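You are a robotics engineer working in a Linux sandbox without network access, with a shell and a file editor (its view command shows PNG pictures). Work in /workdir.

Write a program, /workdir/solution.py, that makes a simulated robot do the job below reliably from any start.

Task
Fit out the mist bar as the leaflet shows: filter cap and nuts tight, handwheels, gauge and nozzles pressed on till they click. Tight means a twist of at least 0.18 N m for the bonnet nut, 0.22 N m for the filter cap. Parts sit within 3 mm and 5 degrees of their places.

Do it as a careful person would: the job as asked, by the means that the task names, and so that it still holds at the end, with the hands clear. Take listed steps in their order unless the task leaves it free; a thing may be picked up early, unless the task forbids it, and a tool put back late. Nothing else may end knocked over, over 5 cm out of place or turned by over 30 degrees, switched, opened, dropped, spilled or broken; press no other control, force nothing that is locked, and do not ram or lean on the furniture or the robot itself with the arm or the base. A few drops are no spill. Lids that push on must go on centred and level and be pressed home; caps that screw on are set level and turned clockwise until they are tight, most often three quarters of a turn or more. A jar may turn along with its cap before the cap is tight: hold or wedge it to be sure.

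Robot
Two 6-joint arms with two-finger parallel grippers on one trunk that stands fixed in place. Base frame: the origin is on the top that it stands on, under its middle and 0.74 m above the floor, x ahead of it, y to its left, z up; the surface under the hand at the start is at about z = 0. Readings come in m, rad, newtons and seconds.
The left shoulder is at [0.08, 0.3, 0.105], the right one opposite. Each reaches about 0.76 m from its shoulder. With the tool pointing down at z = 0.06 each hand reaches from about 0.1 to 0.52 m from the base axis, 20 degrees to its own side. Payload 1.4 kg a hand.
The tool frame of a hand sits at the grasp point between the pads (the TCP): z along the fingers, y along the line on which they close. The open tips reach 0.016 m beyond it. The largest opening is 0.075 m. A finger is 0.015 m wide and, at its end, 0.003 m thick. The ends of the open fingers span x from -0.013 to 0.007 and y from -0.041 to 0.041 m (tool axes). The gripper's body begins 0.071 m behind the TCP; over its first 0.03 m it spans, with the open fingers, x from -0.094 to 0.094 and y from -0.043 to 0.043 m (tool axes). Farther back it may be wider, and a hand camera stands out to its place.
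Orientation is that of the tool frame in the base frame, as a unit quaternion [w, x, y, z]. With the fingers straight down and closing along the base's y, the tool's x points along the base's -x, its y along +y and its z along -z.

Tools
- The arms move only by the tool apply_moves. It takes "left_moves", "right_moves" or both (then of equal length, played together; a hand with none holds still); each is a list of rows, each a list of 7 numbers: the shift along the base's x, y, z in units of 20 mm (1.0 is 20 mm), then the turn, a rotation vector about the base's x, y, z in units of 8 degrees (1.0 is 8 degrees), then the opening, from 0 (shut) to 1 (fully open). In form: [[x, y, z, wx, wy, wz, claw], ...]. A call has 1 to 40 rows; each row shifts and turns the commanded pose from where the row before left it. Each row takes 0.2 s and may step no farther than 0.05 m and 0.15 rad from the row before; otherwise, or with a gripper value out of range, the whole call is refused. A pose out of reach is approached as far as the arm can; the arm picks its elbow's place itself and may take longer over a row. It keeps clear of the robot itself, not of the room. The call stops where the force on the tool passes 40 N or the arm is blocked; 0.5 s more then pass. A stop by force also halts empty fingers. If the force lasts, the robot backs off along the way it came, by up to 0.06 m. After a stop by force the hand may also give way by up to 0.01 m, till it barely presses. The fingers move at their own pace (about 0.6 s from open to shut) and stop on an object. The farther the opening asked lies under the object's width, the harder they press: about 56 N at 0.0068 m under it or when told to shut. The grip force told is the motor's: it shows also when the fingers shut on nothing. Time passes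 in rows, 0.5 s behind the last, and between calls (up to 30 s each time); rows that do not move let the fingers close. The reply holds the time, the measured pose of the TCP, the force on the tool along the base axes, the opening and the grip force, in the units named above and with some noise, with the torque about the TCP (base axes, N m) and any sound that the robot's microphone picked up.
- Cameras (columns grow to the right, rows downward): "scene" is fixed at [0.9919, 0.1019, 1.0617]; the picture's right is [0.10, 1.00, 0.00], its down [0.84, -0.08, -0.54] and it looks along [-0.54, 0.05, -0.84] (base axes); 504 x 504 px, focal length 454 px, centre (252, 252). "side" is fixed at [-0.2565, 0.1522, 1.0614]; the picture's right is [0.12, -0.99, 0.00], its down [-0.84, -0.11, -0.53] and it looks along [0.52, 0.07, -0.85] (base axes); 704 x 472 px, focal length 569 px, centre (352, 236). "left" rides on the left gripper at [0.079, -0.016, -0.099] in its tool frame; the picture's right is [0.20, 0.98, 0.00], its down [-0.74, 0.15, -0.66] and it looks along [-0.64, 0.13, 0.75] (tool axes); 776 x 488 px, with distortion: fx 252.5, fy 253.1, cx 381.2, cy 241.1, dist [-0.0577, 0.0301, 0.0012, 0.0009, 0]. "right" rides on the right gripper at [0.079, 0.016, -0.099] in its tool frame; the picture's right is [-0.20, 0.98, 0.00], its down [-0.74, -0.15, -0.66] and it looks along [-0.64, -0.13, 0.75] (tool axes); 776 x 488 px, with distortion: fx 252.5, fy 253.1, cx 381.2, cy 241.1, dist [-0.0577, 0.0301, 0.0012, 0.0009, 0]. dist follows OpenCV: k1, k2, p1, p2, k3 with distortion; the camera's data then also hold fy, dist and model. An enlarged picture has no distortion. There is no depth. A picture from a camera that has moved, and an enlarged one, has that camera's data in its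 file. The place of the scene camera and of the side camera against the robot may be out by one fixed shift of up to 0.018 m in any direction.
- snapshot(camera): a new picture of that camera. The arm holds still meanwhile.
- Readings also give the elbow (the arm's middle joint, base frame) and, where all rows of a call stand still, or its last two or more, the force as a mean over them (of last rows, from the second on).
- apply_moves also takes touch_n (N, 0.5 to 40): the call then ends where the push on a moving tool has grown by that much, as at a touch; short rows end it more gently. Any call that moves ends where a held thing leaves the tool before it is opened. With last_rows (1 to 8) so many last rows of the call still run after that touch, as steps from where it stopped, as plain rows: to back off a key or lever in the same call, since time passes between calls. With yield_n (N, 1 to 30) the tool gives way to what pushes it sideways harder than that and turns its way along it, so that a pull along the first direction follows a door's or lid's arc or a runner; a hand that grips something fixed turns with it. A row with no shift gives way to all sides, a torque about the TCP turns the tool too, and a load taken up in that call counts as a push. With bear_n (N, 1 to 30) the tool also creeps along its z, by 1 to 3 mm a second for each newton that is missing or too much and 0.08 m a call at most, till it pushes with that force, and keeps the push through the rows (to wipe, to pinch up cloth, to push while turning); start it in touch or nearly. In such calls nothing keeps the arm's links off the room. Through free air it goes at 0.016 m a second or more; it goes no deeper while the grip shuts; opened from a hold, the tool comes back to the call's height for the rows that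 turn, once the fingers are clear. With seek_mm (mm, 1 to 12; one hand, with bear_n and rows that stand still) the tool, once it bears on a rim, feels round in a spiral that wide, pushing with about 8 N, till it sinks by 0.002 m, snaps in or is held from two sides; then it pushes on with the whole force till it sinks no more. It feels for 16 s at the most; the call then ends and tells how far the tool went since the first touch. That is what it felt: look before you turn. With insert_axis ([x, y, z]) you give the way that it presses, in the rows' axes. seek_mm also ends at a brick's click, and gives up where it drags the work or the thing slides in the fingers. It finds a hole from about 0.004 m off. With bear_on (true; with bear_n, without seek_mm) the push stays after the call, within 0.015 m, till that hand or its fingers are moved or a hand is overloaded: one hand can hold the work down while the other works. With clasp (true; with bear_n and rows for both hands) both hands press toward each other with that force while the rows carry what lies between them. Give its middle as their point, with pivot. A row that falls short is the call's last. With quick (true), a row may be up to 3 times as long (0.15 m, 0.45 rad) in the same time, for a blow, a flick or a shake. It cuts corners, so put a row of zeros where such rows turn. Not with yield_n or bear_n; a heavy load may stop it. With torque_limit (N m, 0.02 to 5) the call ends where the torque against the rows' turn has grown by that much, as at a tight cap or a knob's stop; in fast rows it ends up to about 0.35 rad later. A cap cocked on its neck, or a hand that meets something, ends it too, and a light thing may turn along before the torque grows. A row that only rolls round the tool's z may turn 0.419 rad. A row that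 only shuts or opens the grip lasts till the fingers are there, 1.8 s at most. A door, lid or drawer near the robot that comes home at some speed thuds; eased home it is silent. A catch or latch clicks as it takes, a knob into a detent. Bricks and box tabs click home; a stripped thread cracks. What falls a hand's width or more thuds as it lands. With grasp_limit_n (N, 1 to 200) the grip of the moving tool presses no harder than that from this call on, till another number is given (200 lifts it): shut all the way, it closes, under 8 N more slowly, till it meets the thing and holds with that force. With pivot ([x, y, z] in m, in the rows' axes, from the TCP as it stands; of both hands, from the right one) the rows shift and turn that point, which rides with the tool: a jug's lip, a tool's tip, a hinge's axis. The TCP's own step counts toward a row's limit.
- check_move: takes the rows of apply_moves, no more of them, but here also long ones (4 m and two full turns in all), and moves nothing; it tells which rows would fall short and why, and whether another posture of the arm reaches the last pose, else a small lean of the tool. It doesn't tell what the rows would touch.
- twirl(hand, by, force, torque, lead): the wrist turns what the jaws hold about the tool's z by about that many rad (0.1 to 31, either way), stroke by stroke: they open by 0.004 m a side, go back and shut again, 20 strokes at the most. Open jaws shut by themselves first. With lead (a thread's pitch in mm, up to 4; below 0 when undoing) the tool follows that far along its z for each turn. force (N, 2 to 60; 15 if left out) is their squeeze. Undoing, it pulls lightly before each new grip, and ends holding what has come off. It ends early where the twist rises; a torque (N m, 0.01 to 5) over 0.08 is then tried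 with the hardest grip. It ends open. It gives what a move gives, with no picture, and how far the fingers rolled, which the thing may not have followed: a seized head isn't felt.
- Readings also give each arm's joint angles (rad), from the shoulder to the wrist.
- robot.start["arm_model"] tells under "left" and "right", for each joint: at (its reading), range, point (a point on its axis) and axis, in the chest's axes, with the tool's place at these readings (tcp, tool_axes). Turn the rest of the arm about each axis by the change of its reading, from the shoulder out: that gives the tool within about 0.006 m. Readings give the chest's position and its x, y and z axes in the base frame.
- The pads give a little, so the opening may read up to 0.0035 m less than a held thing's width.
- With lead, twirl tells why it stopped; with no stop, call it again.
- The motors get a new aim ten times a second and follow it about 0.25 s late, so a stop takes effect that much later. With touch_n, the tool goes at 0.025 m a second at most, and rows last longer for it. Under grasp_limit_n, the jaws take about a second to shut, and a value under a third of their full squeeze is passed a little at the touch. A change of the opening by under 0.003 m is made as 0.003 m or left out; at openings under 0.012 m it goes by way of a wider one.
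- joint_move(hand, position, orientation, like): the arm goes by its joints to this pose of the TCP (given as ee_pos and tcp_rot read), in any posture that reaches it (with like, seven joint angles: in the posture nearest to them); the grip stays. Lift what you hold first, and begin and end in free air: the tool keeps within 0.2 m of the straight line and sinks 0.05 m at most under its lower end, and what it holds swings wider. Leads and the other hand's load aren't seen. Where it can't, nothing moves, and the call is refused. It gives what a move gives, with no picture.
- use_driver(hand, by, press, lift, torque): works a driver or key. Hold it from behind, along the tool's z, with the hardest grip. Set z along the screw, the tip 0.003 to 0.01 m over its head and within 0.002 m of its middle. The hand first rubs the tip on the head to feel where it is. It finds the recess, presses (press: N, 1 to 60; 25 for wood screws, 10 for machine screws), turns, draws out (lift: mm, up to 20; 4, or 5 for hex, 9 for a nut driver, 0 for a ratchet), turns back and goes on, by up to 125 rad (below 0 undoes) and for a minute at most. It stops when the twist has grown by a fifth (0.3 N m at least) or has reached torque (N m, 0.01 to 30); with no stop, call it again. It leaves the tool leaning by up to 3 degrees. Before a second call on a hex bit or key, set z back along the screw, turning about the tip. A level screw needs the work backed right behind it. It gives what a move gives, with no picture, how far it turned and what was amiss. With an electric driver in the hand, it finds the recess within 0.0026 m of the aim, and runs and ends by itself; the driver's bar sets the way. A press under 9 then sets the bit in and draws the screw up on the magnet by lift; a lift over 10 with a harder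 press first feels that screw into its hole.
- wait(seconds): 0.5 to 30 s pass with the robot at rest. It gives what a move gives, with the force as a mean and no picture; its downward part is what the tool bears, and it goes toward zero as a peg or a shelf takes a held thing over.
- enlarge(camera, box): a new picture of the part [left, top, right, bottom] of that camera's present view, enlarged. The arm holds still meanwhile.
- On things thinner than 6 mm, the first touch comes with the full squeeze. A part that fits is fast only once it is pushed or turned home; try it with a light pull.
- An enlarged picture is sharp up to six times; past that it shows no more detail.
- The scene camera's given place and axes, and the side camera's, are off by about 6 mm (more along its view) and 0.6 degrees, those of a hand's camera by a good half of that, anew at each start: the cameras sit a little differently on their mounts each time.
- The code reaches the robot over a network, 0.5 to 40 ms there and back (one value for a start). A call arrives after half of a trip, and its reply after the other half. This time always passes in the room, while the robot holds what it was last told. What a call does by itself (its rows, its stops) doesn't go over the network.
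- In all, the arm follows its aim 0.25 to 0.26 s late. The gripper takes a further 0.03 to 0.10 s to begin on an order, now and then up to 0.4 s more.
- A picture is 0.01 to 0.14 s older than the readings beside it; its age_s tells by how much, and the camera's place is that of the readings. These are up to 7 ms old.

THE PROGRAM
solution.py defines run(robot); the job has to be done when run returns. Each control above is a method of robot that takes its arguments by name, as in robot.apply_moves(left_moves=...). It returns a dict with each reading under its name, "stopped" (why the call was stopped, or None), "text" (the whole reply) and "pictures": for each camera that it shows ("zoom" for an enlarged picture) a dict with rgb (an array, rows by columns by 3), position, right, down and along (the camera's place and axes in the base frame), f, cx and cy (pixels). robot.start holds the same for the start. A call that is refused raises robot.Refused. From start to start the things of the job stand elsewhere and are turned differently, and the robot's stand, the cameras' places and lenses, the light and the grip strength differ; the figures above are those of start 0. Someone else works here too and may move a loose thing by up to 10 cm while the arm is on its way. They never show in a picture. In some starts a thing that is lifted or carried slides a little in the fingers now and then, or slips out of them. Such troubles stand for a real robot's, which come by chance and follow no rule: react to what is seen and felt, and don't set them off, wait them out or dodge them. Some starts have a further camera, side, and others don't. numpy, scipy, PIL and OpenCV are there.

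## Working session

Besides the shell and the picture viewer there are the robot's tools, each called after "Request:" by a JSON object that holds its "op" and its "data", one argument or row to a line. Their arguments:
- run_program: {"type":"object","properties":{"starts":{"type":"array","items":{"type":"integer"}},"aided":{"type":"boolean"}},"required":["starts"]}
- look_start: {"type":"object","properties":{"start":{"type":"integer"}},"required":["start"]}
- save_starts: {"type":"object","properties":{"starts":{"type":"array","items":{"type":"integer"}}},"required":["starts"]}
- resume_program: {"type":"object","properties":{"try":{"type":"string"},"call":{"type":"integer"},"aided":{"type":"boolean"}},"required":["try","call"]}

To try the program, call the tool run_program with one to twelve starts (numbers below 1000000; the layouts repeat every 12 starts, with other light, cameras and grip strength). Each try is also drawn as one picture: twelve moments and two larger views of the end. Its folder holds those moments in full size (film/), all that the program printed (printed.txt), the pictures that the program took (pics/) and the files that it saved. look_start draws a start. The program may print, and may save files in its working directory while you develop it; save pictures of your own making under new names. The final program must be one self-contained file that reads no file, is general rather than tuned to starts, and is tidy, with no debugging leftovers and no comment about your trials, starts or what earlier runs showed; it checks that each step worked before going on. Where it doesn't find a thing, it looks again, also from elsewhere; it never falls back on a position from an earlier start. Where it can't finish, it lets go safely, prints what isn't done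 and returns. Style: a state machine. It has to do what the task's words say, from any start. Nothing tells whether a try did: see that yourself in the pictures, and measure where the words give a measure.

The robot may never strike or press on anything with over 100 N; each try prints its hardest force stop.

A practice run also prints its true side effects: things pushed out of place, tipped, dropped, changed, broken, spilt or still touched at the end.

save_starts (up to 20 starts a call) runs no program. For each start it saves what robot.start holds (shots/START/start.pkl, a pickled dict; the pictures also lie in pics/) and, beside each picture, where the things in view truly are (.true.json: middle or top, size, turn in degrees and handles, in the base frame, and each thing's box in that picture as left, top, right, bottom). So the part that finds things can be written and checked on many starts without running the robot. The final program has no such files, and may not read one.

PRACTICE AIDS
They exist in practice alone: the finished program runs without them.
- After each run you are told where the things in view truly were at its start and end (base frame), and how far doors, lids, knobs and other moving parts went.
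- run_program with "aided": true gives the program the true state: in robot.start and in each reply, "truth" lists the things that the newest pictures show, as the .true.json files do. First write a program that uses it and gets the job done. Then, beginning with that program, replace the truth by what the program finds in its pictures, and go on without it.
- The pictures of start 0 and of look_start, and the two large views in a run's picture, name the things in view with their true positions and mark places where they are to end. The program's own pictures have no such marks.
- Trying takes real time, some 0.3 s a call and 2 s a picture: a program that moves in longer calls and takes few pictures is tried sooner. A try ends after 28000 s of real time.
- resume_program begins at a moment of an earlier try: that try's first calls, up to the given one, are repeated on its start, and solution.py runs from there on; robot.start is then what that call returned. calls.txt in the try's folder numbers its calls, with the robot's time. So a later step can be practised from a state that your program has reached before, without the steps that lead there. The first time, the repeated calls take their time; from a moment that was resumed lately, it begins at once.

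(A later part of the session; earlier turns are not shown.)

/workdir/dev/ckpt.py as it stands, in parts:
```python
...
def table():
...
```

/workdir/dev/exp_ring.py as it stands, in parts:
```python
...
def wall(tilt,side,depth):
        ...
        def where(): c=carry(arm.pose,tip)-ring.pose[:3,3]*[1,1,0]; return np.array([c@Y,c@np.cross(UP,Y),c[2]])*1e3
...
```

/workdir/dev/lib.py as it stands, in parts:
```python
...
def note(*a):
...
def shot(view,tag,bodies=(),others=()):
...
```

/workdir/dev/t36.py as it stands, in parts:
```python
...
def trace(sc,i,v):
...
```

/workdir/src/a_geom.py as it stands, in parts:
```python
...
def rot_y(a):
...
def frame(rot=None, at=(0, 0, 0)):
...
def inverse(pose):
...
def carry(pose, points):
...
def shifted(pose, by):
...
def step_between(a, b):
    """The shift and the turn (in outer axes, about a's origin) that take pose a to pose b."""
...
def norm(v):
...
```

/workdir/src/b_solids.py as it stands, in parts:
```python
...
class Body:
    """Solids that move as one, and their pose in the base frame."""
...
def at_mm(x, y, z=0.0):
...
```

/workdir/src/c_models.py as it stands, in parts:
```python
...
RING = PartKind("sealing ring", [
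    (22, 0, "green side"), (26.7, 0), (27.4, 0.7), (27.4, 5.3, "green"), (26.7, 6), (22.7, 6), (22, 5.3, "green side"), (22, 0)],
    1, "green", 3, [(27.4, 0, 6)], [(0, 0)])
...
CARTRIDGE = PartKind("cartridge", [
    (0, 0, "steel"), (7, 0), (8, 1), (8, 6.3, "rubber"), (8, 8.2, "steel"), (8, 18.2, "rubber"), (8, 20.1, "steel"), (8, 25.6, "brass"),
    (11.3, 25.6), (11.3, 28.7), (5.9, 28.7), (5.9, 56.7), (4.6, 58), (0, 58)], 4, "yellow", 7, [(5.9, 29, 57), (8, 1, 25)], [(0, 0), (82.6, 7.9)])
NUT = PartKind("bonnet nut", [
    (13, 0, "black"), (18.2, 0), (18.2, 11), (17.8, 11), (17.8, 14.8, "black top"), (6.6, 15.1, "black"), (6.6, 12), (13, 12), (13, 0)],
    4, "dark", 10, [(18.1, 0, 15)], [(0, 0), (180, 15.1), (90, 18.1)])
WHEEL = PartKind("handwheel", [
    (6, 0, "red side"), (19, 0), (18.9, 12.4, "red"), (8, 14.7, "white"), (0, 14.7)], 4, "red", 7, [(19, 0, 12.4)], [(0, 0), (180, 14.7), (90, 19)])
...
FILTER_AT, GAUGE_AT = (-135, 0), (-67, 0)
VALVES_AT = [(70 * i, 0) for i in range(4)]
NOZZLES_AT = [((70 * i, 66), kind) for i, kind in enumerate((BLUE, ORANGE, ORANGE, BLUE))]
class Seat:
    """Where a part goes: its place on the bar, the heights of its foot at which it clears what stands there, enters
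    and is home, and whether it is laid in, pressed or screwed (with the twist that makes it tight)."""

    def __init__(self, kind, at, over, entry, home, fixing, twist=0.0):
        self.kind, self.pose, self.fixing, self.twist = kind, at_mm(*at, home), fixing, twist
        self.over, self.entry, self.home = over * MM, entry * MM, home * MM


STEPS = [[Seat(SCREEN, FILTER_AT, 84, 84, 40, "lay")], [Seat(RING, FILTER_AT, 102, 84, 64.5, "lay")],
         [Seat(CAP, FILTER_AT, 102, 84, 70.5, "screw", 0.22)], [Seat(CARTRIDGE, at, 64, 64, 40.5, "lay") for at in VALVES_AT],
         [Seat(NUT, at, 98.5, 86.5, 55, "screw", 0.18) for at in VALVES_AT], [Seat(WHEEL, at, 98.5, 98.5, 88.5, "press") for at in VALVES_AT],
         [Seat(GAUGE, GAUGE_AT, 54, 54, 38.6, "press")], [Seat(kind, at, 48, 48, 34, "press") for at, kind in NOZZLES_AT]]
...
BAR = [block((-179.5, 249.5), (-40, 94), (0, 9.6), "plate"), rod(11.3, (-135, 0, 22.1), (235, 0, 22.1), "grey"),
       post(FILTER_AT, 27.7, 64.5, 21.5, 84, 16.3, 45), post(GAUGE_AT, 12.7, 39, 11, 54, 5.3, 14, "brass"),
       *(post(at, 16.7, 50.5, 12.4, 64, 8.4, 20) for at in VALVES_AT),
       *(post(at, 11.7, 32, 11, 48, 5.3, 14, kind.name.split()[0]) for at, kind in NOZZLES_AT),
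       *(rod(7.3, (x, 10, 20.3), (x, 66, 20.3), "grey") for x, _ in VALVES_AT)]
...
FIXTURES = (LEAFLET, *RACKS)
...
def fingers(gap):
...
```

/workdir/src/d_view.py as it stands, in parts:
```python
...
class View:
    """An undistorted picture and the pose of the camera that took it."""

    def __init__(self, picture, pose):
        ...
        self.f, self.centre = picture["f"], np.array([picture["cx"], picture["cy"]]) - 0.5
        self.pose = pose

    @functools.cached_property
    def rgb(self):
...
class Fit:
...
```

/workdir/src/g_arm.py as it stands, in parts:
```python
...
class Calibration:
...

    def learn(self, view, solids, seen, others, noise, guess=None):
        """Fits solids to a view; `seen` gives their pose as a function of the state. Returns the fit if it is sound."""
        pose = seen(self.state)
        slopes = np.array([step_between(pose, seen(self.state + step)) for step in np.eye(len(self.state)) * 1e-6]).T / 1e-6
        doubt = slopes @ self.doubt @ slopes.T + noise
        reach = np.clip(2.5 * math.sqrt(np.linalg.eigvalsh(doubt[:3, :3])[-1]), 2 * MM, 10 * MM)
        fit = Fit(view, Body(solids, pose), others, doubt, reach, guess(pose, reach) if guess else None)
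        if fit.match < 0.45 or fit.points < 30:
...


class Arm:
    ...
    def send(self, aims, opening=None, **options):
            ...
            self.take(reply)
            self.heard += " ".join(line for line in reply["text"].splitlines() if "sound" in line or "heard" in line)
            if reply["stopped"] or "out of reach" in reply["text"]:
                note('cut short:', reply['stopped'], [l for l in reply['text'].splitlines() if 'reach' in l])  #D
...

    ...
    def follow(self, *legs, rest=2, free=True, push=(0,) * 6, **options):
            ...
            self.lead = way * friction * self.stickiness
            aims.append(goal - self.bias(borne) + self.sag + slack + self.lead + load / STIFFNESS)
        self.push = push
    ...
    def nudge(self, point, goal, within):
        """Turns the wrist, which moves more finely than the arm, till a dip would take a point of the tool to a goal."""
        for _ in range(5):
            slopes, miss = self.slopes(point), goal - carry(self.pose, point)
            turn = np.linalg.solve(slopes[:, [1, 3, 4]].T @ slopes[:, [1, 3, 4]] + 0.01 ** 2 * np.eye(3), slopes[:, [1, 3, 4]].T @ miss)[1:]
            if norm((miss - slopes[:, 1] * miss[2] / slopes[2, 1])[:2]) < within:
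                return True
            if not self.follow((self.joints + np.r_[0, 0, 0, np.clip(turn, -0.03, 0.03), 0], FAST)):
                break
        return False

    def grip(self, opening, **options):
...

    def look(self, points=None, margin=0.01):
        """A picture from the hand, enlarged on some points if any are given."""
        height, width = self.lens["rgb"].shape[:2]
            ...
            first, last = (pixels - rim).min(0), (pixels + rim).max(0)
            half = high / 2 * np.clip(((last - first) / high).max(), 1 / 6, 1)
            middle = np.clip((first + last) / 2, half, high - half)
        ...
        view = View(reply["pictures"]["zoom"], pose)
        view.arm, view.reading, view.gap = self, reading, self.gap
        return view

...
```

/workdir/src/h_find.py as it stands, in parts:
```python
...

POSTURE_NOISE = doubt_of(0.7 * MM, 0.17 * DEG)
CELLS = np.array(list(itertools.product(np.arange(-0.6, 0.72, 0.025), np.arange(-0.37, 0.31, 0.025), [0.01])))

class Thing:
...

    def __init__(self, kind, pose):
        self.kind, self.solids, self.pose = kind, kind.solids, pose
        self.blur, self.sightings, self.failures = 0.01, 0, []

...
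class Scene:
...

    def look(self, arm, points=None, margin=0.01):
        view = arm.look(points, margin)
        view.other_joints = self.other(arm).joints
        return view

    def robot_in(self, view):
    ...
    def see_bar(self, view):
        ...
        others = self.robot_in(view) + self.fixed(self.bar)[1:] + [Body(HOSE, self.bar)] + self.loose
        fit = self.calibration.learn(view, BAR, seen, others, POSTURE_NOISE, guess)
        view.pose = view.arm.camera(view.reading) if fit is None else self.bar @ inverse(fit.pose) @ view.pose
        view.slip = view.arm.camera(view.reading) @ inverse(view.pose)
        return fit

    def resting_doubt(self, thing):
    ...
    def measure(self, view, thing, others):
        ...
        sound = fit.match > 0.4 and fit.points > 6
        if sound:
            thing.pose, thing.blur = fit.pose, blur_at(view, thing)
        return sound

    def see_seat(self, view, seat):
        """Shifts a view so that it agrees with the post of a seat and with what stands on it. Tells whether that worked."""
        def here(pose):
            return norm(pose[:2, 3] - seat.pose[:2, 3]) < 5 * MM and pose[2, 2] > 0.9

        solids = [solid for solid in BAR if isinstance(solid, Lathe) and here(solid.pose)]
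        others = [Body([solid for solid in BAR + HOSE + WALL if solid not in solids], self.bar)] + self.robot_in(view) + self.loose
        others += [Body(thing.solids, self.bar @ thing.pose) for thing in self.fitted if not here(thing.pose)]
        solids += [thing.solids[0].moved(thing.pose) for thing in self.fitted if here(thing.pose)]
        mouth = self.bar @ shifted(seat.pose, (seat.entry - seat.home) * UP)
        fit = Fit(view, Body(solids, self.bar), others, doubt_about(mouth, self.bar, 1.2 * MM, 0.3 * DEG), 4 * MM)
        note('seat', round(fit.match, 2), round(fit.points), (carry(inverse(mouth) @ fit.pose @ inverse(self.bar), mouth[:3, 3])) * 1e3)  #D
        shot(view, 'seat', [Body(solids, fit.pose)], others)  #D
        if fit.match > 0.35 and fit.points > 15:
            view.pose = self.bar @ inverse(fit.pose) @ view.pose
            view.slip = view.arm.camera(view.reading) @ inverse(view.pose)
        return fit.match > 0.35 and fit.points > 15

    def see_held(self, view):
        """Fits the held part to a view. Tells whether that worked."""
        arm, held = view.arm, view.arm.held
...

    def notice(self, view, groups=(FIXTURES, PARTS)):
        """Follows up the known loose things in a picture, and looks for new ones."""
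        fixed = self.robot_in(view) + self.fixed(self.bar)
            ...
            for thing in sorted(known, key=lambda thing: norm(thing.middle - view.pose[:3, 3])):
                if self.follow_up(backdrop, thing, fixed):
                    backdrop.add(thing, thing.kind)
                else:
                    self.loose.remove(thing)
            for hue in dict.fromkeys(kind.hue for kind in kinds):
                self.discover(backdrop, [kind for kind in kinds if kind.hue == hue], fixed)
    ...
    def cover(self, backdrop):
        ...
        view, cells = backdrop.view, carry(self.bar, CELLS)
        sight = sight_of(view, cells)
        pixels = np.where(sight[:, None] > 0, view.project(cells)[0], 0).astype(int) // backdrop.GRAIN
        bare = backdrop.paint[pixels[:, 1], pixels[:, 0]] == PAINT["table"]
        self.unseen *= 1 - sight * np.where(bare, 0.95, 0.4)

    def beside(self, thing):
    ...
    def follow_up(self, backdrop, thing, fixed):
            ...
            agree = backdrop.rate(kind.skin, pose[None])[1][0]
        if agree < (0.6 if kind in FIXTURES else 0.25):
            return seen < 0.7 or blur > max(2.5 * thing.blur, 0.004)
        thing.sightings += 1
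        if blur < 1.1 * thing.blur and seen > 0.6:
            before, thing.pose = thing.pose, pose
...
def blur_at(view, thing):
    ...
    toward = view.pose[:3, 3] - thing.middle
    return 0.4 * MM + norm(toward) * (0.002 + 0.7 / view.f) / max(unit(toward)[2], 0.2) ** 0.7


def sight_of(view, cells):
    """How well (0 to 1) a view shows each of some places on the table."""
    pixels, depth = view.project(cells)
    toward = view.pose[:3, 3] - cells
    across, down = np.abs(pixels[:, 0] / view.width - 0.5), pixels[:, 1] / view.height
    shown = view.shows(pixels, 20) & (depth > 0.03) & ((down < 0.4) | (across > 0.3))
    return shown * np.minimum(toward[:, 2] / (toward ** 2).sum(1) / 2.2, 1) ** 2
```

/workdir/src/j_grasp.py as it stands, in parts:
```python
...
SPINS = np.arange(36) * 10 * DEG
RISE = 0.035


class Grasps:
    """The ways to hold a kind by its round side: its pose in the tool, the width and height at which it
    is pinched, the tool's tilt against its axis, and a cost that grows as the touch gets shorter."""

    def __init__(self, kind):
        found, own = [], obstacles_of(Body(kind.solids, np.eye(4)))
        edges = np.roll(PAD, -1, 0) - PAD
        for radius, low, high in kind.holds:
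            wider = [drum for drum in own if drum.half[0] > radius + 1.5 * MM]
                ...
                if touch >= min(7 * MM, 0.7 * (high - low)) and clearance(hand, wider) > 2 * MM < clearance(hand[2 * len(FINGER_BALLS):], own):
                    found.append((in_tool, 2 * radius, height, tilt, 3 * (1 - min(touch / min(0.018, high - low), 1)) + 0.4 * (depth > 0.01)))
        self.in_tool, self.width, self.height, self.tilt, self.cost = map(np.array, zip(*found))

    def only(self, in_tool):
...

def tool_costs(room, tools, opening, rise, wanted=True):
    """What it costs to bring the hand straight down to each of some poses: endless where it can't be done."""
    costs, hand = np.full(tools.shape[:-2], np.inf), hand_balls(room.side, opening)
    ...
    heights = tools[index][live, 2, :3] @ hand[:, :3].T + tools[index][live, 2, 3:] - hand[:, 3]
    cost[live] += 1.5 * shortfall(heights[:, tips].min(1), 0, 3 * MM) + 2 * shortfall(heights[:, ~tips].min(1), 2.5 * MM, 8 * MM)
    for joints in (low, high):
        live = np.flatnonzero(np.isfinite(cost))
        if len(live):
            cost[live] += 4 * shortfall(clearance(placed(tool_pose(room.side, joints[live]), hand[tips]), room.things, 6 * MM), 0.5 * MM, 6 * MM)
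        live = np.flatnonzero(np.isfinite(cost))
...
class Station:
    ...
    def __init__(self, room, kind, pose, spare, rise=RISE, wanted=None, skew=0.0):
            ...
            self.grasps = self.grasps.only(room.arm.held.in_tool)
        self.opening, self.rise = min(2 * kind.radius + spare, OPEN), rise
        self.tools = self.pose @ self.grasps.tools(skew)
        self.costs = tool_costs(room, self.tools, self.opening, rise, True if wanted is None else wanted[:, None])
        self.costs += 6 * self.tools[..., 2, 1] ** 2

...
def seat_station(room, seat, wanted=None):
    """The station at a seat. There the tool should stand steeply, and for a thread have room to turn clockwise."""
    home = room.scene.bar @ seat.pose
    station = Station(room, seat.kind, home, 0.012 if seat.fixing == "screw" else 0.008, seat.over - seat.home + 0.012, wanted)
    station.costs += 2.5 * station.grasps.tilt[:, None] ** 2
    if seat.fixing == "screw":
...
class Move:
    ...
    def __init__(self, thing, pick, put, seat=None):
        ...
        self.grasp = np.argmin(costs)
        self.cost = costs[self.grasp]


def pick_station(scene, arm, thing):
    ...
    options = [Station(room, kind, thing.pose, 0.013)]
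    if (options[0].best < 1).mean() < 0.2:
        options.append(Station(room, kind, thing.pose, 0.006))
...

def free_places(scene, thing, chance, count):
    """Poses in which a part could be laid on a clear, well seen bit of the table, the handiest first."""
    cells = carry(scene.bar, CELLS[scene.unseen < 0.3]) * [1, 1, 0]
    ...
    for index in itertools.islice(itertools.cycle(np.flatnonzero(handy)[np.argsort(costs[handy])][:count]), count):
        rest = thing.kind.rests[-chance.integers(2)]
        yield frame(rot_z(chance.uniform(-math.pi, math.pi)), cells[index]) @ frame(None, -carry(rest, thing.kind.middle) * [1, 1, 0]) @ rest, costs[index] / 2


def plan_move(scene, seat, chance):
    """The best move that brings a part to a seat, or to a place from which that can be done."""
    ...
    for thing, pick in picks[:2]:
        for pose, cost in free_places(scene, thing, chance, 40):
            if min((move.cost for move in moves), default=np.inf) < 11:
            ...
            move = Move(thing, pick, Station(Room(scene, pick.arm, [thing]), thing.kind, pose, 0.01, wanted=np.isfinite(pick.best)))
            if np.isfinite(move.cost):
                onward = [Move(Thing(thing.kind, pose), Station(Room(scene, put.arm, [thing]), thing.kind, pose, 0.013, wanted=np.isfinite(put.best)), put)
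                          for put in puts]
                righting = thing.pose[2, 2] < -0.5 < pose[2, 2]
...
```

```bash
cd /workdir; cp -r src /workdir/dev/src_ctx6
python - <<'E'
import re
def sub(path,old,new,count=1):
    s=open(path).read(); assert old in s,(path,old[:60]); open(path,'w').write(s.replace(old,new,count))
# ---- arm
p='src/g_arm.py'
sub(p,"aims.append(goal - self.bias(borne) + self.sag + slack + self.lead + load / STIFFNESS)",
      "aims.append(np.clip(goal - self.bias(borne) + self.sag + slack + self.lead + load / STIFFNESS, LOWEST - 0.07, HIGHEST + 0.07))")
sub(p,'''        for _ in range(5):
            slopes, miss = self.slopes(point), goal - carry(self.pose, point)
            turn = np.linalg.solve(slopes[:, [1, 3, 4]].T @ slopes[:, [1, 3, 4]] + 0.01 ** 2 * np.eye(3), slopes[:, [1, 3, 4]].T @ miss)[1:]
            if norm((miss - slopes[:, 1] * miss[2] / slopes[2, 1])[:2]) < within:
                return True
            if not self.follow((self.joints + np.r_[0, 0, 0, np.clip(turn, -0.03, 0.03), 0], FAST)):
                break
        return False
''','''        misses = [np.inf] * 2
        for _ in range(6):
            slopes, miss = self.slopes(point), goal - carry(self.pose, point)
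            turn = np.linalg.solve(slopes[:, [1, 3, 4]].T @ slopes[:, [1, 3, 4]] + 0.01 ** 2 * np.eye(3), slopes[:, [1, 3, 4]].T @ miss)[1:]
            misses.append(norm((miss - slopes[:, 1] * miss[2] / slopes[2, 1])[:2]))
            if misses[-1] < within or misses[-1] > 0.9 * misses[-3] > 2 * within:
                break
            if not self.follow((self.joints + np.r_[0, 0, 0, np.clip(turn, -0.03, 0.03), 0], FAST)):
                break
        return misses[-1] < within
''')
sub(p,'''            self.heard += " ".join(line for line in reply["text"].splitlines() if "sound" in line or "heard" in line)
''','''            self.heard += " ".join(line for line in reply["text"].splitlines() if "heard" in line)
''')
sub(p,'''        view.arm, view.reading, view.gap = self, reading, self.gap
''','''        view.arm, view.reading, view.gap, view.zoom = self, reading, self.gap, width / (high - low)[0]
''')
sub(p,"np.clip(((last - first) / high).max(), 1 / 6, 1)","np.clip(((last - first) / high).max(), 1 / closest, 1)")
sub(p,"def look(self, points=None, margin=0.01):","def look(self, points=None, margin=0.01, closest=6):")
sub(p,'''        """A picture from the hand, enlarged on some points if any are given."""''','''        """A picture from the hand, enlarged on some points (`closest` times at most) if any are given."""''')
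sub(p,'''    def learn(self, view, solids, seen, others, noise, guess=None):
        """Fits solids to a view; `seen` gives their pose as a function of the state. Returns the fit if it is sound."""
        pose = seen(self.state)
        slopes = np.array([step_between(pose, seen(self.state + step)) for step in np.eye(len(self.state)) * 1e-6]).T / 1e-6
''','''    def slopes(self, pose_of):
        """How a pose, given as a function of the state, changes with it."""
        pose = pose_of(self.state)
        return np.array([step_between(pose, pose_of(self.state + step)) for step in np.eye(len(self.state)) * 1e-6]).T / 1e-6

    def learn(self, view, solids, seen, others, noise, guess=None):
        """Fits solids to a view; `seen` gives their pose as a function of the state. Returns the fit if it is sound."""
        pose, slopes = seen(self.state), self.slopes(seen)
''')
sub(p,"2 * MM, 10 * MM)\n        fit","2 * MM, 0.014)\n        fit")

# ---- view
p='src/d_view.py'
sub(p,'''    """An undistorted picture and the pose of the camera that took it."""''','''    """An undistorted picture, the pose of the camera that took it, and by what angle that may be off."""''')
sub(p,"        self.pose = pose\n\n    @functools","        self.pose, self.waver, self.slip = pose, 0.002, np.eye(4)\n\n    @functools")

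# ---- find
p='src/h_find.py'
sub(p,"POSTURE_NOISE = doubt_of(0.7 * MM, 0.17 * DEG)\n","")
sub(p,'''    def look(self, arm, points=None, margin=0.01):
        view = arm.look(points, margin)
        view.other_joints = self.other(arm).joints
        return view
''','''    def look(self, arm, points=None, margin=0.01, closest=6, slip=None):
        """A picture from a hand. `slip` is how far the arm's readings are known to be off in this posture."""
        view = arm.look(points, margin, closest)
        view.other_joints = self.other(arm).joints
        if slip is not None:
            view.pose, view.slip = inverse(slip) @ view.pose, slip
        return view
''')
sub(p,'''        fit = self.calibration.learn(view, BAR, seen, others, POSTURE_NOISE, guess)
        view.pose = view.arm.camera(view.reading) if fit is None else self.bar @ inverse(fit.pose) @ view.pose
        view.slip = view.arm.camera(view.reading) @ inverse(view.pose)
        return fit
''','''        noise = doubt_about(view.pose, self.bar, 0.5 * MM, 0.17 * DEG) + doubt_of(0.3 * MM, 0.08 * DEG)
        fit = self.calibration.learn(view, BAR, seen, others, noise, guess)
        view.pose = view.arm.camera(view.reading) if fit is None else self.bar @ inverse(fit.pose) @ view.pose
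        view.slip = view.arm.camera(view.reading) @ inverse(view.pose)
        slopes = self.calibration.slopes(seen)[3:]
        view.waver = 0.002 + (fit is None) * 0.002 + math.sqrt(np.trace(slopes @ self.calibration.doubt @ slopes.T))
        return fit
''')
sub(p,'''        if sound:
            thing.pose, thing.blur = fit.pose, blur_at(view, thing)
        return sound
''','''        if sound:
            thing.pose, thing.blur = fit.pose, blur_at(view, thing)
        return fit.match * sound

    def find_again(self, view, thing):
        """Measures a thing from near, about where it is expected. Tells whether it is there."""
        kind, before = thing.kind, (thing.pose, thing.blur)
        others = self.robot_in(view) + self.fixed(self.bar) + self.beside(thing)
        backdrop = Backdrop(view, others)
        for reach in (0, 0.012):
            thing.pose = backdrop.slide(kind.skin, before[0], reach, 6 * DEG * thing.lying * (reach > 0), kind.middle)
            match = self.measure(view, thing, others) and self.measure(view, thing, others)
            agree = backdrop.rate(kind.skin, thing.pose[None])[1][0]
            note('again', kind.name, reach, match, agree, (thing.pose - before[0])[:3, 3] * 1e3)  #D
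            if match > 0.55 and match + agree > 1.05:
                thing.sightings += 1
                return True
        thing.pose, thing.blur = before
        return False

    def miss(self, place, reach=0.13):
        """Notes that something may lie unseen near a place."""
        self.unseen[np.linalg.norm(carry(self.bar, CELLS)[:, :2] - place[:2], axis=1) < reach] = 4
''')
sub(p,'''    def notice(self, view, groups=(FIXTURES, PARTS)):
        """Follows up the known loose things in a picture, and looks for new ones."""''','''    def see_fitted(self, view, thing):
        """Measures a part that has been let go on its seat. Tells whether it is there."""
        others = self.robot_in(view) + self.fixed(self.bar)
        fits = []
        for higher in (0, 6 * MM, 0.014):
            body = Body(thing.solids, shifted(thing.pose, higher * UP))
            fits.append(Fit(view, body, others, doubt_of(np.array([0.6, 0.6, 4]) * MM, (1 + 500 * higher) * DEG), 4 * MM))
            note('fitted', higher, fits[-1].match, fits[-1].points, step_between(thing.pose, fits[-1].pose) * 1e3)  #D
            if fits[-1].match > 0.7:
                break
        fit = max(fits, key=lambda fit: fit.match * fit.points ** 0.3)
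        shot(view, 'fitted', [Body(thing.solids, fit.pose)], others)  #D
        if fit.match > 0.45 and fit.points > 12:
            thing.pose = fit.pose
        return thing.pose is fit.pose

    def notice(self, view, groups=(FIXTURES, PARTS), sure=None):
        """Follows up the known loose things in a picture, but for one that is sure, and looks for new ones."""''')
sub(p,'''                if self.follow_up(backdrop, thing, fixed):
                    backdrop.add(thing, thing.kind)
                else:
                    self.loose.remove(thing)
''','''                if thing is sure or self.follow_up(backdrop, thing, fixed):
                    backdrop.add(thing, thing.kind)
                else:
                    self.loose.remove(thing)
                    self.miss(thing.middle, 0.13 * (thing.sightings > 1))
''')
sub(p,'''        sight = sight_of(view, cells)
        pixels = np.where(sight[:, None] > 0, view.project(cells)[0], 0).astype(int) // backdrop.GRAIN
        bare = backdrop.paint[pixels[:, 1], pixels[:, 0]] == PAINT["table"]
        self.unseen *= 1 - sight * np.where(bare, 0.95, 0.4)
''','''        sight = sight_of(view, cells, view.zoom)
        pixels = np.where(sight[:, None] > 0, view.project(cells)[0], 0).astype(int) // backdrop.GRAIN
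        bare = backdrop.paint[pixels[:, 1], pixels[:, 0]] == PAINT["table"]
        near = np.linalg.norm(cells - view.pose[:3, 3], axis=1) < backdrop.far[pixels[:, 1], pixels[:, 0]] + 0.03
        self.unseen *= 1 - sight * np.where(bare, 0.9, np.where(near, 0.7, 0.15))
        view.open_cells = (sight > 0) & bare
''')
sub(p,'''        if agree < (0.6 if kind in FIXTURES else 0.25):
            return seen < 0.7 or blur > max(2.5 * thing.blur, 0.004)
''','''        if agree < (0.6 if kind in FIXTURES else 0.25):
            proven = thing.sightings > 1
            return seen < 0.7 or blur > max((2.5 - proven) * thing.blur, 0.004) or proven and agree > (0.2 if kind in FIXTURES else -0.1)
''')
sub(p,"norm(toward) * (0.002 + 0.7 / view.f)","norm(toward) * (0.5 * view.waver + 0.001 + 0.7 / view.f)")
sub(p,'''def sight_of(view, cells):
    """How well (0 to 1) a view shows each of some places on the table."""
    pixels, depth = view.project(cells)
    toward = view.pose[:3, 3] - cells
    across, down = np.abs(pixels[:, 0] / view.width - 0.5), pixels[:, 1] / view.height
    shown = view.shows(pixels, 20) & (depth > 0.03) & ((down < 0.4) | (across > 0.3))
    return shown * np.minimum(toward[:, 2] / (toward ** 2).sum(1) / 2.2, 1) ** 2
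''','''def sight_of(view, cells, zoom=1.0):
    """How well (0 to 1) a view shows each of some places on the table."""
    pixels, depth = view.project(cells)
    toward = view.pose[:3, 3] - cells
    return (view.shows(pixels, 20) & (depth > 0.03)) * np.clip(toward[:, 2] / (toward ** 2).sum(1) * zoom ** 0.7 / 2.2, 0, 1) ** 2


def past_fingers(view, points):
    """Which points a whole picture from the hand shows above or beside the fingers."""
    pixels, depth = view.project(points)
    across, down = np.abs(pixels[:, 0] / view.width - 0.5), pixels[:, 1] / view.height
    return view.shows(pixels, 20) & (depth > 0.03) & ((down < 0.4) | (across > 0.3))
''')
E
cat > src/k_survey.py <<'E'


# ---------------------------------------------------------------- looking round

MARKS = np.array([(x, y, 40) for x, y in VALVES_AT + [FILTER_AT, GAUGE_AT] + [at for at, _ in NOZZLES_AT]]) * MM


class Survey:
    """Looks round: finds the bar, calibrates the arms on it and finds the loose things."""

    def __init__(self, scene):
        self.scene, self.chance = scene, np.random.default_rng(1)

    def find_bar(self):
        scene = self.scene
        for swing in (0, 0.5, -0.5, 1.0, -1.0):
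            for arm in scene.arms:
                arm.follow((PARKED + [swing, 0, 0, 0, 0, 0], FAST), rest=3)
            if scene.spot_bar([scene.look(arm) for arm in scene.arms]):
                return True
        return False

    def bar_outlooks(self, room, count, near):
        """Postures that show the bar, from near or from wherever, and differ from one another as much as can be."""
        marks, joints = carry(self.scene.bar, MARKS), room.outlooks(self.chance, 2500)
        views = [room.camera_view(q) for q in joints]
        worth = np.array([(past_fingers(view, marks) * sight_of(view, marks) ** (1 if near else 0.15)).sum() for view in views])
        joints = joints[np.argsort(-worth)[:max(count, min((8 if near else 60) * count, (worth > 0.6 * worth.max()).sum()))]]
        chosen = [joints[0]]
        while len(chosen) < min(count, len(joints)):
            apart = np.linalg.norm((joints[:, None] - chosen) * [1, 1, 1, 1.5, 1.5, 0.7], axis=-1).min(1)
            chosen.append(joints[np.argmax(apart)])
        ordered = [chosen.pop(0)]
        while chosen:
            ordered.append(chosen.pop(np.argmin([norm(q - ordered[-1]) for q in chosen])))
        return ordered

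    def look_at_bar(self, arm):
        """A picture of the bar, enlarged if that is far."""
        return self.scene.look(arm, carry(self.scene.bar, MARKS), 0.06)

    def calibrate(self):
        """Learns each arm's errors from its fingers and from views of the bar."""
        scene, finger_views, bar_views = self.scene, [], []
        arms = sorted(scene.arms, key=lambda arm: norm(shoulder(arm.side) - scene.bar[:3, 3]))
        for arm in arms:
            for joints in self.bar_outlooks(Room(scene, arm), 7, arm is arms[0]):
                if Room(scene, arm).travel(joints, rest=4):
                    bar_views.append(self.look_at_bar(arm))
                    if sum(view.arm is arm for view in finger_views) < 3:
                        finger_views.append(scene.look(arm, carry(arm.pose, [(0, -0.04, 0.01), (0, 0.04, 0.01), (0, 0, -0.04)])))
                        scene.see_fingers(finger_views[-1])
                    scene.see_bar(bar_views[-1])
            Room(scene, arm).travel(PARKED)
        scene.calibration.loosen()
        for view in finger_views:
            scene.see_fingers(view)
        sound = [view.arm for view in bar_views if scene.see_bar(view)]
        note('bar views', [arm.side[0] for arm in sound], 'of', len(bar_views))  #D
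        for groups in ((FIXTURES,), (FIXTURES, PARTS)):
            for view in bar_views:
                scene.see_bar(view)
                scene.notice(view, groups)
        return sound.count(arms[0]) >= 3

    def complete(self):
        """Tells whether all things are known, with those that are fitted."""
        scene = self.scene
        known = [thing.kind for thing in scene.loose if thing.sightings] + [thing.kind for thing in scene.fitted]
        return all(known.count(kind) >= kind.count for kind in FIXTURES + PARTS)

    def wanted(self):
        """The places of the table, and how much each is still worth a look."""
        cells = carry(self.scene.bar, CELLS)
        out = np.min([np.linalg.norm(cells - shoulder(side), axis=1) for side in SIDES], 0)
        return cells, self.scene.unseen * (out < 0.86)

    def glance(self, arm):
        """Takes in what a hand sees from where it is: the whole picture, then enlarged what that shows poorly."""
        scene = self.scene
        first = wide = scene.look(arm)
        marks = carry(scene.bar, MARKS)
        if past_fingers(wide, marks).mean() > 0.5 and norm(marks.mean(0) - wide.pose[:3, 3]) > 0.45:
            first = self.look_at_bar(arm)
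        scene.see_bar(first)
        wide.pose, wide.waver = first.pose, first.waver
        scene.notice(wide)
        cells, _ = self.wanted()
        pixels = wide.project(cells)[0] / [wide.width, wide.height]
        for _ in range(3):
            worth = self.wanted()[1] * wide.open_cells * (sight_of(wide, cells, 2.6) - sight_of(wide, cells))
            index = np.flatnonzero(worth > 0.02)
            gains = (np.abs(pixels[index, None] - pixels[index]).max(-1) < 0.16) @ worth[index]
            if not len(index) or gains.max() < 10:
                break
            view = scene.look(arm, cells[index[np.argmax(gains)]], closest=2.6)
            view.pose, view.waver = first.pose, first.waver
            scene.notice(view)

    def look_further(self, places=None):
        """Looks at some places, or else at what hasn't been seen well. Tells whether there was a way to do so."""
        scene, options = self.scene, []
        cells, worth = self.wanted() if places is None else (places, np.ones(len(places)))
        for arm in scene.arms:
            room = Room(scene, arm)
            for joints in room.outlooks(self.chance) if not arm.held else ():
                view = room.camera_view(joints)
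                options.append(((past_fingers(view, cells) * sight_of(view, cells)) @ worth / (4 + np.abs(joints - arm.joints).max()), arm, joints))
        for _, arm, joints in sorted(options, key=lambda option: -option[0])[:12]:
            if Room(scene, arm).travel(joints, rest=3):
                self.glance(arm)
                for place in () if places is None else places:
                    view = scene.look(arm, place, 0.1)
                    scene.see_bar(view)
                    scene.notice(view)
                return True
        return False
E
python - <<'E'
def sub(path,old,new,count=1):
    s=open(path).read(); assert old in s,(path,old[:60]); open(path,'w').write(s.replace(old,new,count))
p='/workdir/src/j_grasp.py'
sub(p,'''RISE = 0.035

''','''RISE = 0.035
RING_WALL, RING_MIDDLE, RING_OPENING = 5.4 * MM, 24.7 * MM, 8.5 * MM

''')
sub(p,'''    """The ways to hold a kind by its round side: its pose in the tool, the width and height at which it
    is pinched, the tool's tilt against its axis, and a cost that grows as the touch gets shorter."""

    def __init__(self, kind):
        found, own = [], obstacles_of(Body(kind.solids, np.eye(4)))
        edges = np.roll(PAD, -1, 0) - PAD
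''','''    """The ways to hold a kind: its pose in the tool, the width and height at which it is pinched, the tool's
    tilt against its axis, and a cost."""

    def __init__(self, kind):
        found = self.by_wall() if kind is RING else self.by_side(kind)
        self.in_tool, self.width, self.height, self.tilt, self.cost = map(np.array, zip(*found))

    @staticmethod
    def by_wall():
        """The ring keeps round when its wall is pinched between the corners of the pads."""
        for tilt, side in itertools.product(np.arange(30, 64, 3) * DEG, (1, -1)):
            rot = rot_y(math.pi + tilt)
            corner = np.array([PAD[0, 0], side * RING_MIDDLE, PAD[0, 1]])
            yield frame(rot, corner - rot @ [(3 * math.tan(tilt - 45 * DEG)) * MM, 0, 0.5 * MM]), RING_WALL, 3 * MM, tilt, (tilt / DEG - 45) ** 2 / 100

    @staticmethod
    def by_side(kind):
        """Grasps across a round stretch; they cost more as the touch gets shorter."""
        own, edges = obstacles_of(Body(kind.solids, np.eye(4))), np.roll(PAD, -1, 0) - PAD
''')
sub(p,'''                    found.append((in_tool, 2 * radius, height, tilt, 3 * (1 - min(touch / min(0.018, high - low), 1)) + 0.4 * (depth > 0.01)))
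        self.in_tool, self.width, self.height, self.tilt, self.cost = map(np.array, zip(*found))
''','''                    yield in_tool, 2 * radius, height, tilt, 3 * (1 - min(touch / min(0.018, high - low), 1)) + 0.4 * (depth > 0.01)
''')
sub(p,'''def tool_costs(room, tools, opening, rise, wanted=True):
    """What it costs to bring the hand straight down to each of some poses: endless where it can't be done."""''','''def tool_costs(room, tools, opening, rise, wanted=True, touching=False):
    """What it costs to bring the hand straight down to each of some poses: endless where it can't be done.
    Where the fingertips are meant to touch, only the rest of the hand has to be clear."""''')
sub(p,'''    cost[live] += 1.5 * shortfall(heights[:, tips].min(1), 0, 3 * MM) + 2 * shortfall''','''    cost[live] += 1.5 * shortfall(heights[:, tips].min(1) + touching, 0, 3 * MM) + 2 * shortfall''')
sub(p,'''        if len(live):
            cost[live] += 4 * shortfall(clearance(placed(tool_pose''','''        if len(live) and not touching:
            cost[live] += 4 * shortfall(clearance(placed(tool_pose''')
sub(p,'''        self.opening, self.rise = min(2 * kind.radius + spare, OPEN), rise
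        self.tools = self.pose @ self.grasps.tools(skew)
        self.costs = tool_costs(room, self.tools, self.opening, rise, True if wanted is None else wanted[:, None])
''','''        self.opening, self.rise = RING_OPENING if kind is RING else min(2 * kind.radius + spare, OPEN), rise
        self.tools = self.pose @ self.grasps.tools(skew)
        self.costs = tool_costs(room, self.tools, self.opening, rise, True if wanted is None else wanted[:, None], kind is RING)
''')
sub(p,'''    home = room.scene.bar @ seat.pose
    station = Station(room, seat.kind, home, 0.012 if seat.fixing == "screw" else 0.008, seat.over - seat.home + 0.012, wanted)
''','''    lowest = seat.entry + 2 * MM if seat.kind is RING else seat.home
    pose = shifted(room.scene.bar @ seat.pose, (lowest - seat.home) * UP)
    station = Station(room, seat.kind, pose, 0.012 if seat.fixing == "screw" else 0.008, seat.over - lowest + 0.012, wanted)
''')
sub(p,'''        self.cost = costs[self.grasp]
''','''        self.cost = costs[self.grasp] + 3 * (thing.sightings == 0)
''')
sub(p,'''    if (options[0].best < 1).mean() < 0.2:''','''    if (options[0].best < 1).mean() < 0.2 and kind is not RING:''')
sub(p,'''def free_places(scene, thing, chance, count):
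    """Poses in which a part could be laid on a clear, well seen bit of the table, the handiest first."""''','''def free_places(scene, thing, rests, chance, count):
    """Poses in which a part could be laid on a clear, well seen bit of the table, the handiest first."""''')
sub(p,'''        rest = thing.kind.rests[-chance.integers(2)]
''','''        rest = rests[chance.integers(len(rests))]
''')
sub(p,'''        for pose, cost in free_places(scene, thing, chance, 40):''','''        for pose, cost in free_places(scene, thing, handy_rests(thing), chance, 40):''')
sub(p,'''def plan_move(scene, seat, chance):''','''def handy_rests(thing):
    """The ways in which a part is laid down on its way: upright, as it usually rests or, to turn it over, on its side."""
    rests = thing.kind.rests
    return [rest for rest in rests if rest[2, 2] > 0.9 or rest is rests[0] or rest[2, 2] > -0.5 > thing.pose[2, 2]]


def plan_move(scene, seat, chance):''')
sub(p,"onward = [Move(Thing(thing.kind, pose), Station","onward = [Move(laid, Station")
sub(p,'''            if np.isfinite(move.cost):
''','''            if np.isfinite(move.cost):
                laid = Thing(thing.kind, pose, 1)
''')
p='/workdir/src/h_find.py'
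sub(p,'''    def __init__(self, kind, pose):
        self.kind, self.solids, self.pose = kind, kind.solids, pose
        self.blur, self.sightings, self.failures = 0.01, 0, []''','''    def __init__(self, kind, pose, sightings=0):
        self.kind, self.solids, self.pose = kind, kind.solids, pose
        self.blur, self.sightings, self.failures = 0.01, sightings, []''')
p='/workdir/src/c_models.py'
sub(p,'''    """Where a part goes: its place on the bar, the heights of its foot at which it clears what stands there, enters
    and is home, and whether it is laid in, pressed or screwed (with the twist that makes it tight)."""

    def __init__(self, kind, at, over, entry, home, fixing, twist=0.0):
        self.kind, self.pose, self.fixing, self.twist = kind, at_mm(*at, home), fixing, twist
''','''    """Where a part goes: its place on the bar, the heights of its foot at which it clears what stands there, enters
    and is home, and whether it is laid in, pressed or screwed."""

    def __init__(self, kind, at, over, entry, home, fixing):
        self.kind, self.pose, self.fixing = kind, at_mm(*at, home), fixing
''')
sub(p,'70.5, "screw", 0.22)], [Seat(CARTRIDGE, at, 64, 64, 40.5,','70.5, "screw")], [Seat(CARTRIDGE, at, 64, 64, 41,')
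sub(p,'[Seat(NUT, at, 98.5, 86.5, 55, "screw", 0.18)','[Seat(NUT, at, 99, 87, 57, "screw")')
sub(p,'[Seat(WHEEL, at, 98.5, 98.5, 88.5, "press")','[Seat(WHEEL, at, 99, 99, 88.5, "press")')
E
cd dev; python - <<'E'
from lib import *
import exp_ring
for t in (30,45,60):
    it,half,tip=exp_ring.wall(t*DEG,1,.0055); print(t,np.round(it[:3,3]*1e3,1),np.round(tip*1e3,1),half)
g=grasps_of(RING)
for i in (0,10,20): print(g.tilt[i]/DEG,np.round(g.in_tool[i][:3,3]*1e3,1))
E
```

```text
30 [ 4.  24.7 17.5] [ 3.8  0.  17.1] 0.006222950696700741
45 [ 6.8 24.7 15.9] [ 6.5  0.  15.5] 0.005420752493740263
60 [ 8.5 24.7 13. ] [ 8.1  0.  12.7] 0.006285696766660021
29.999999999999996 [ 6.1 24.7 16.3]
45.0 [ 6.9 24.7 15.9]
59.99999999999999 [ 7.3 24.7 15.1]
```

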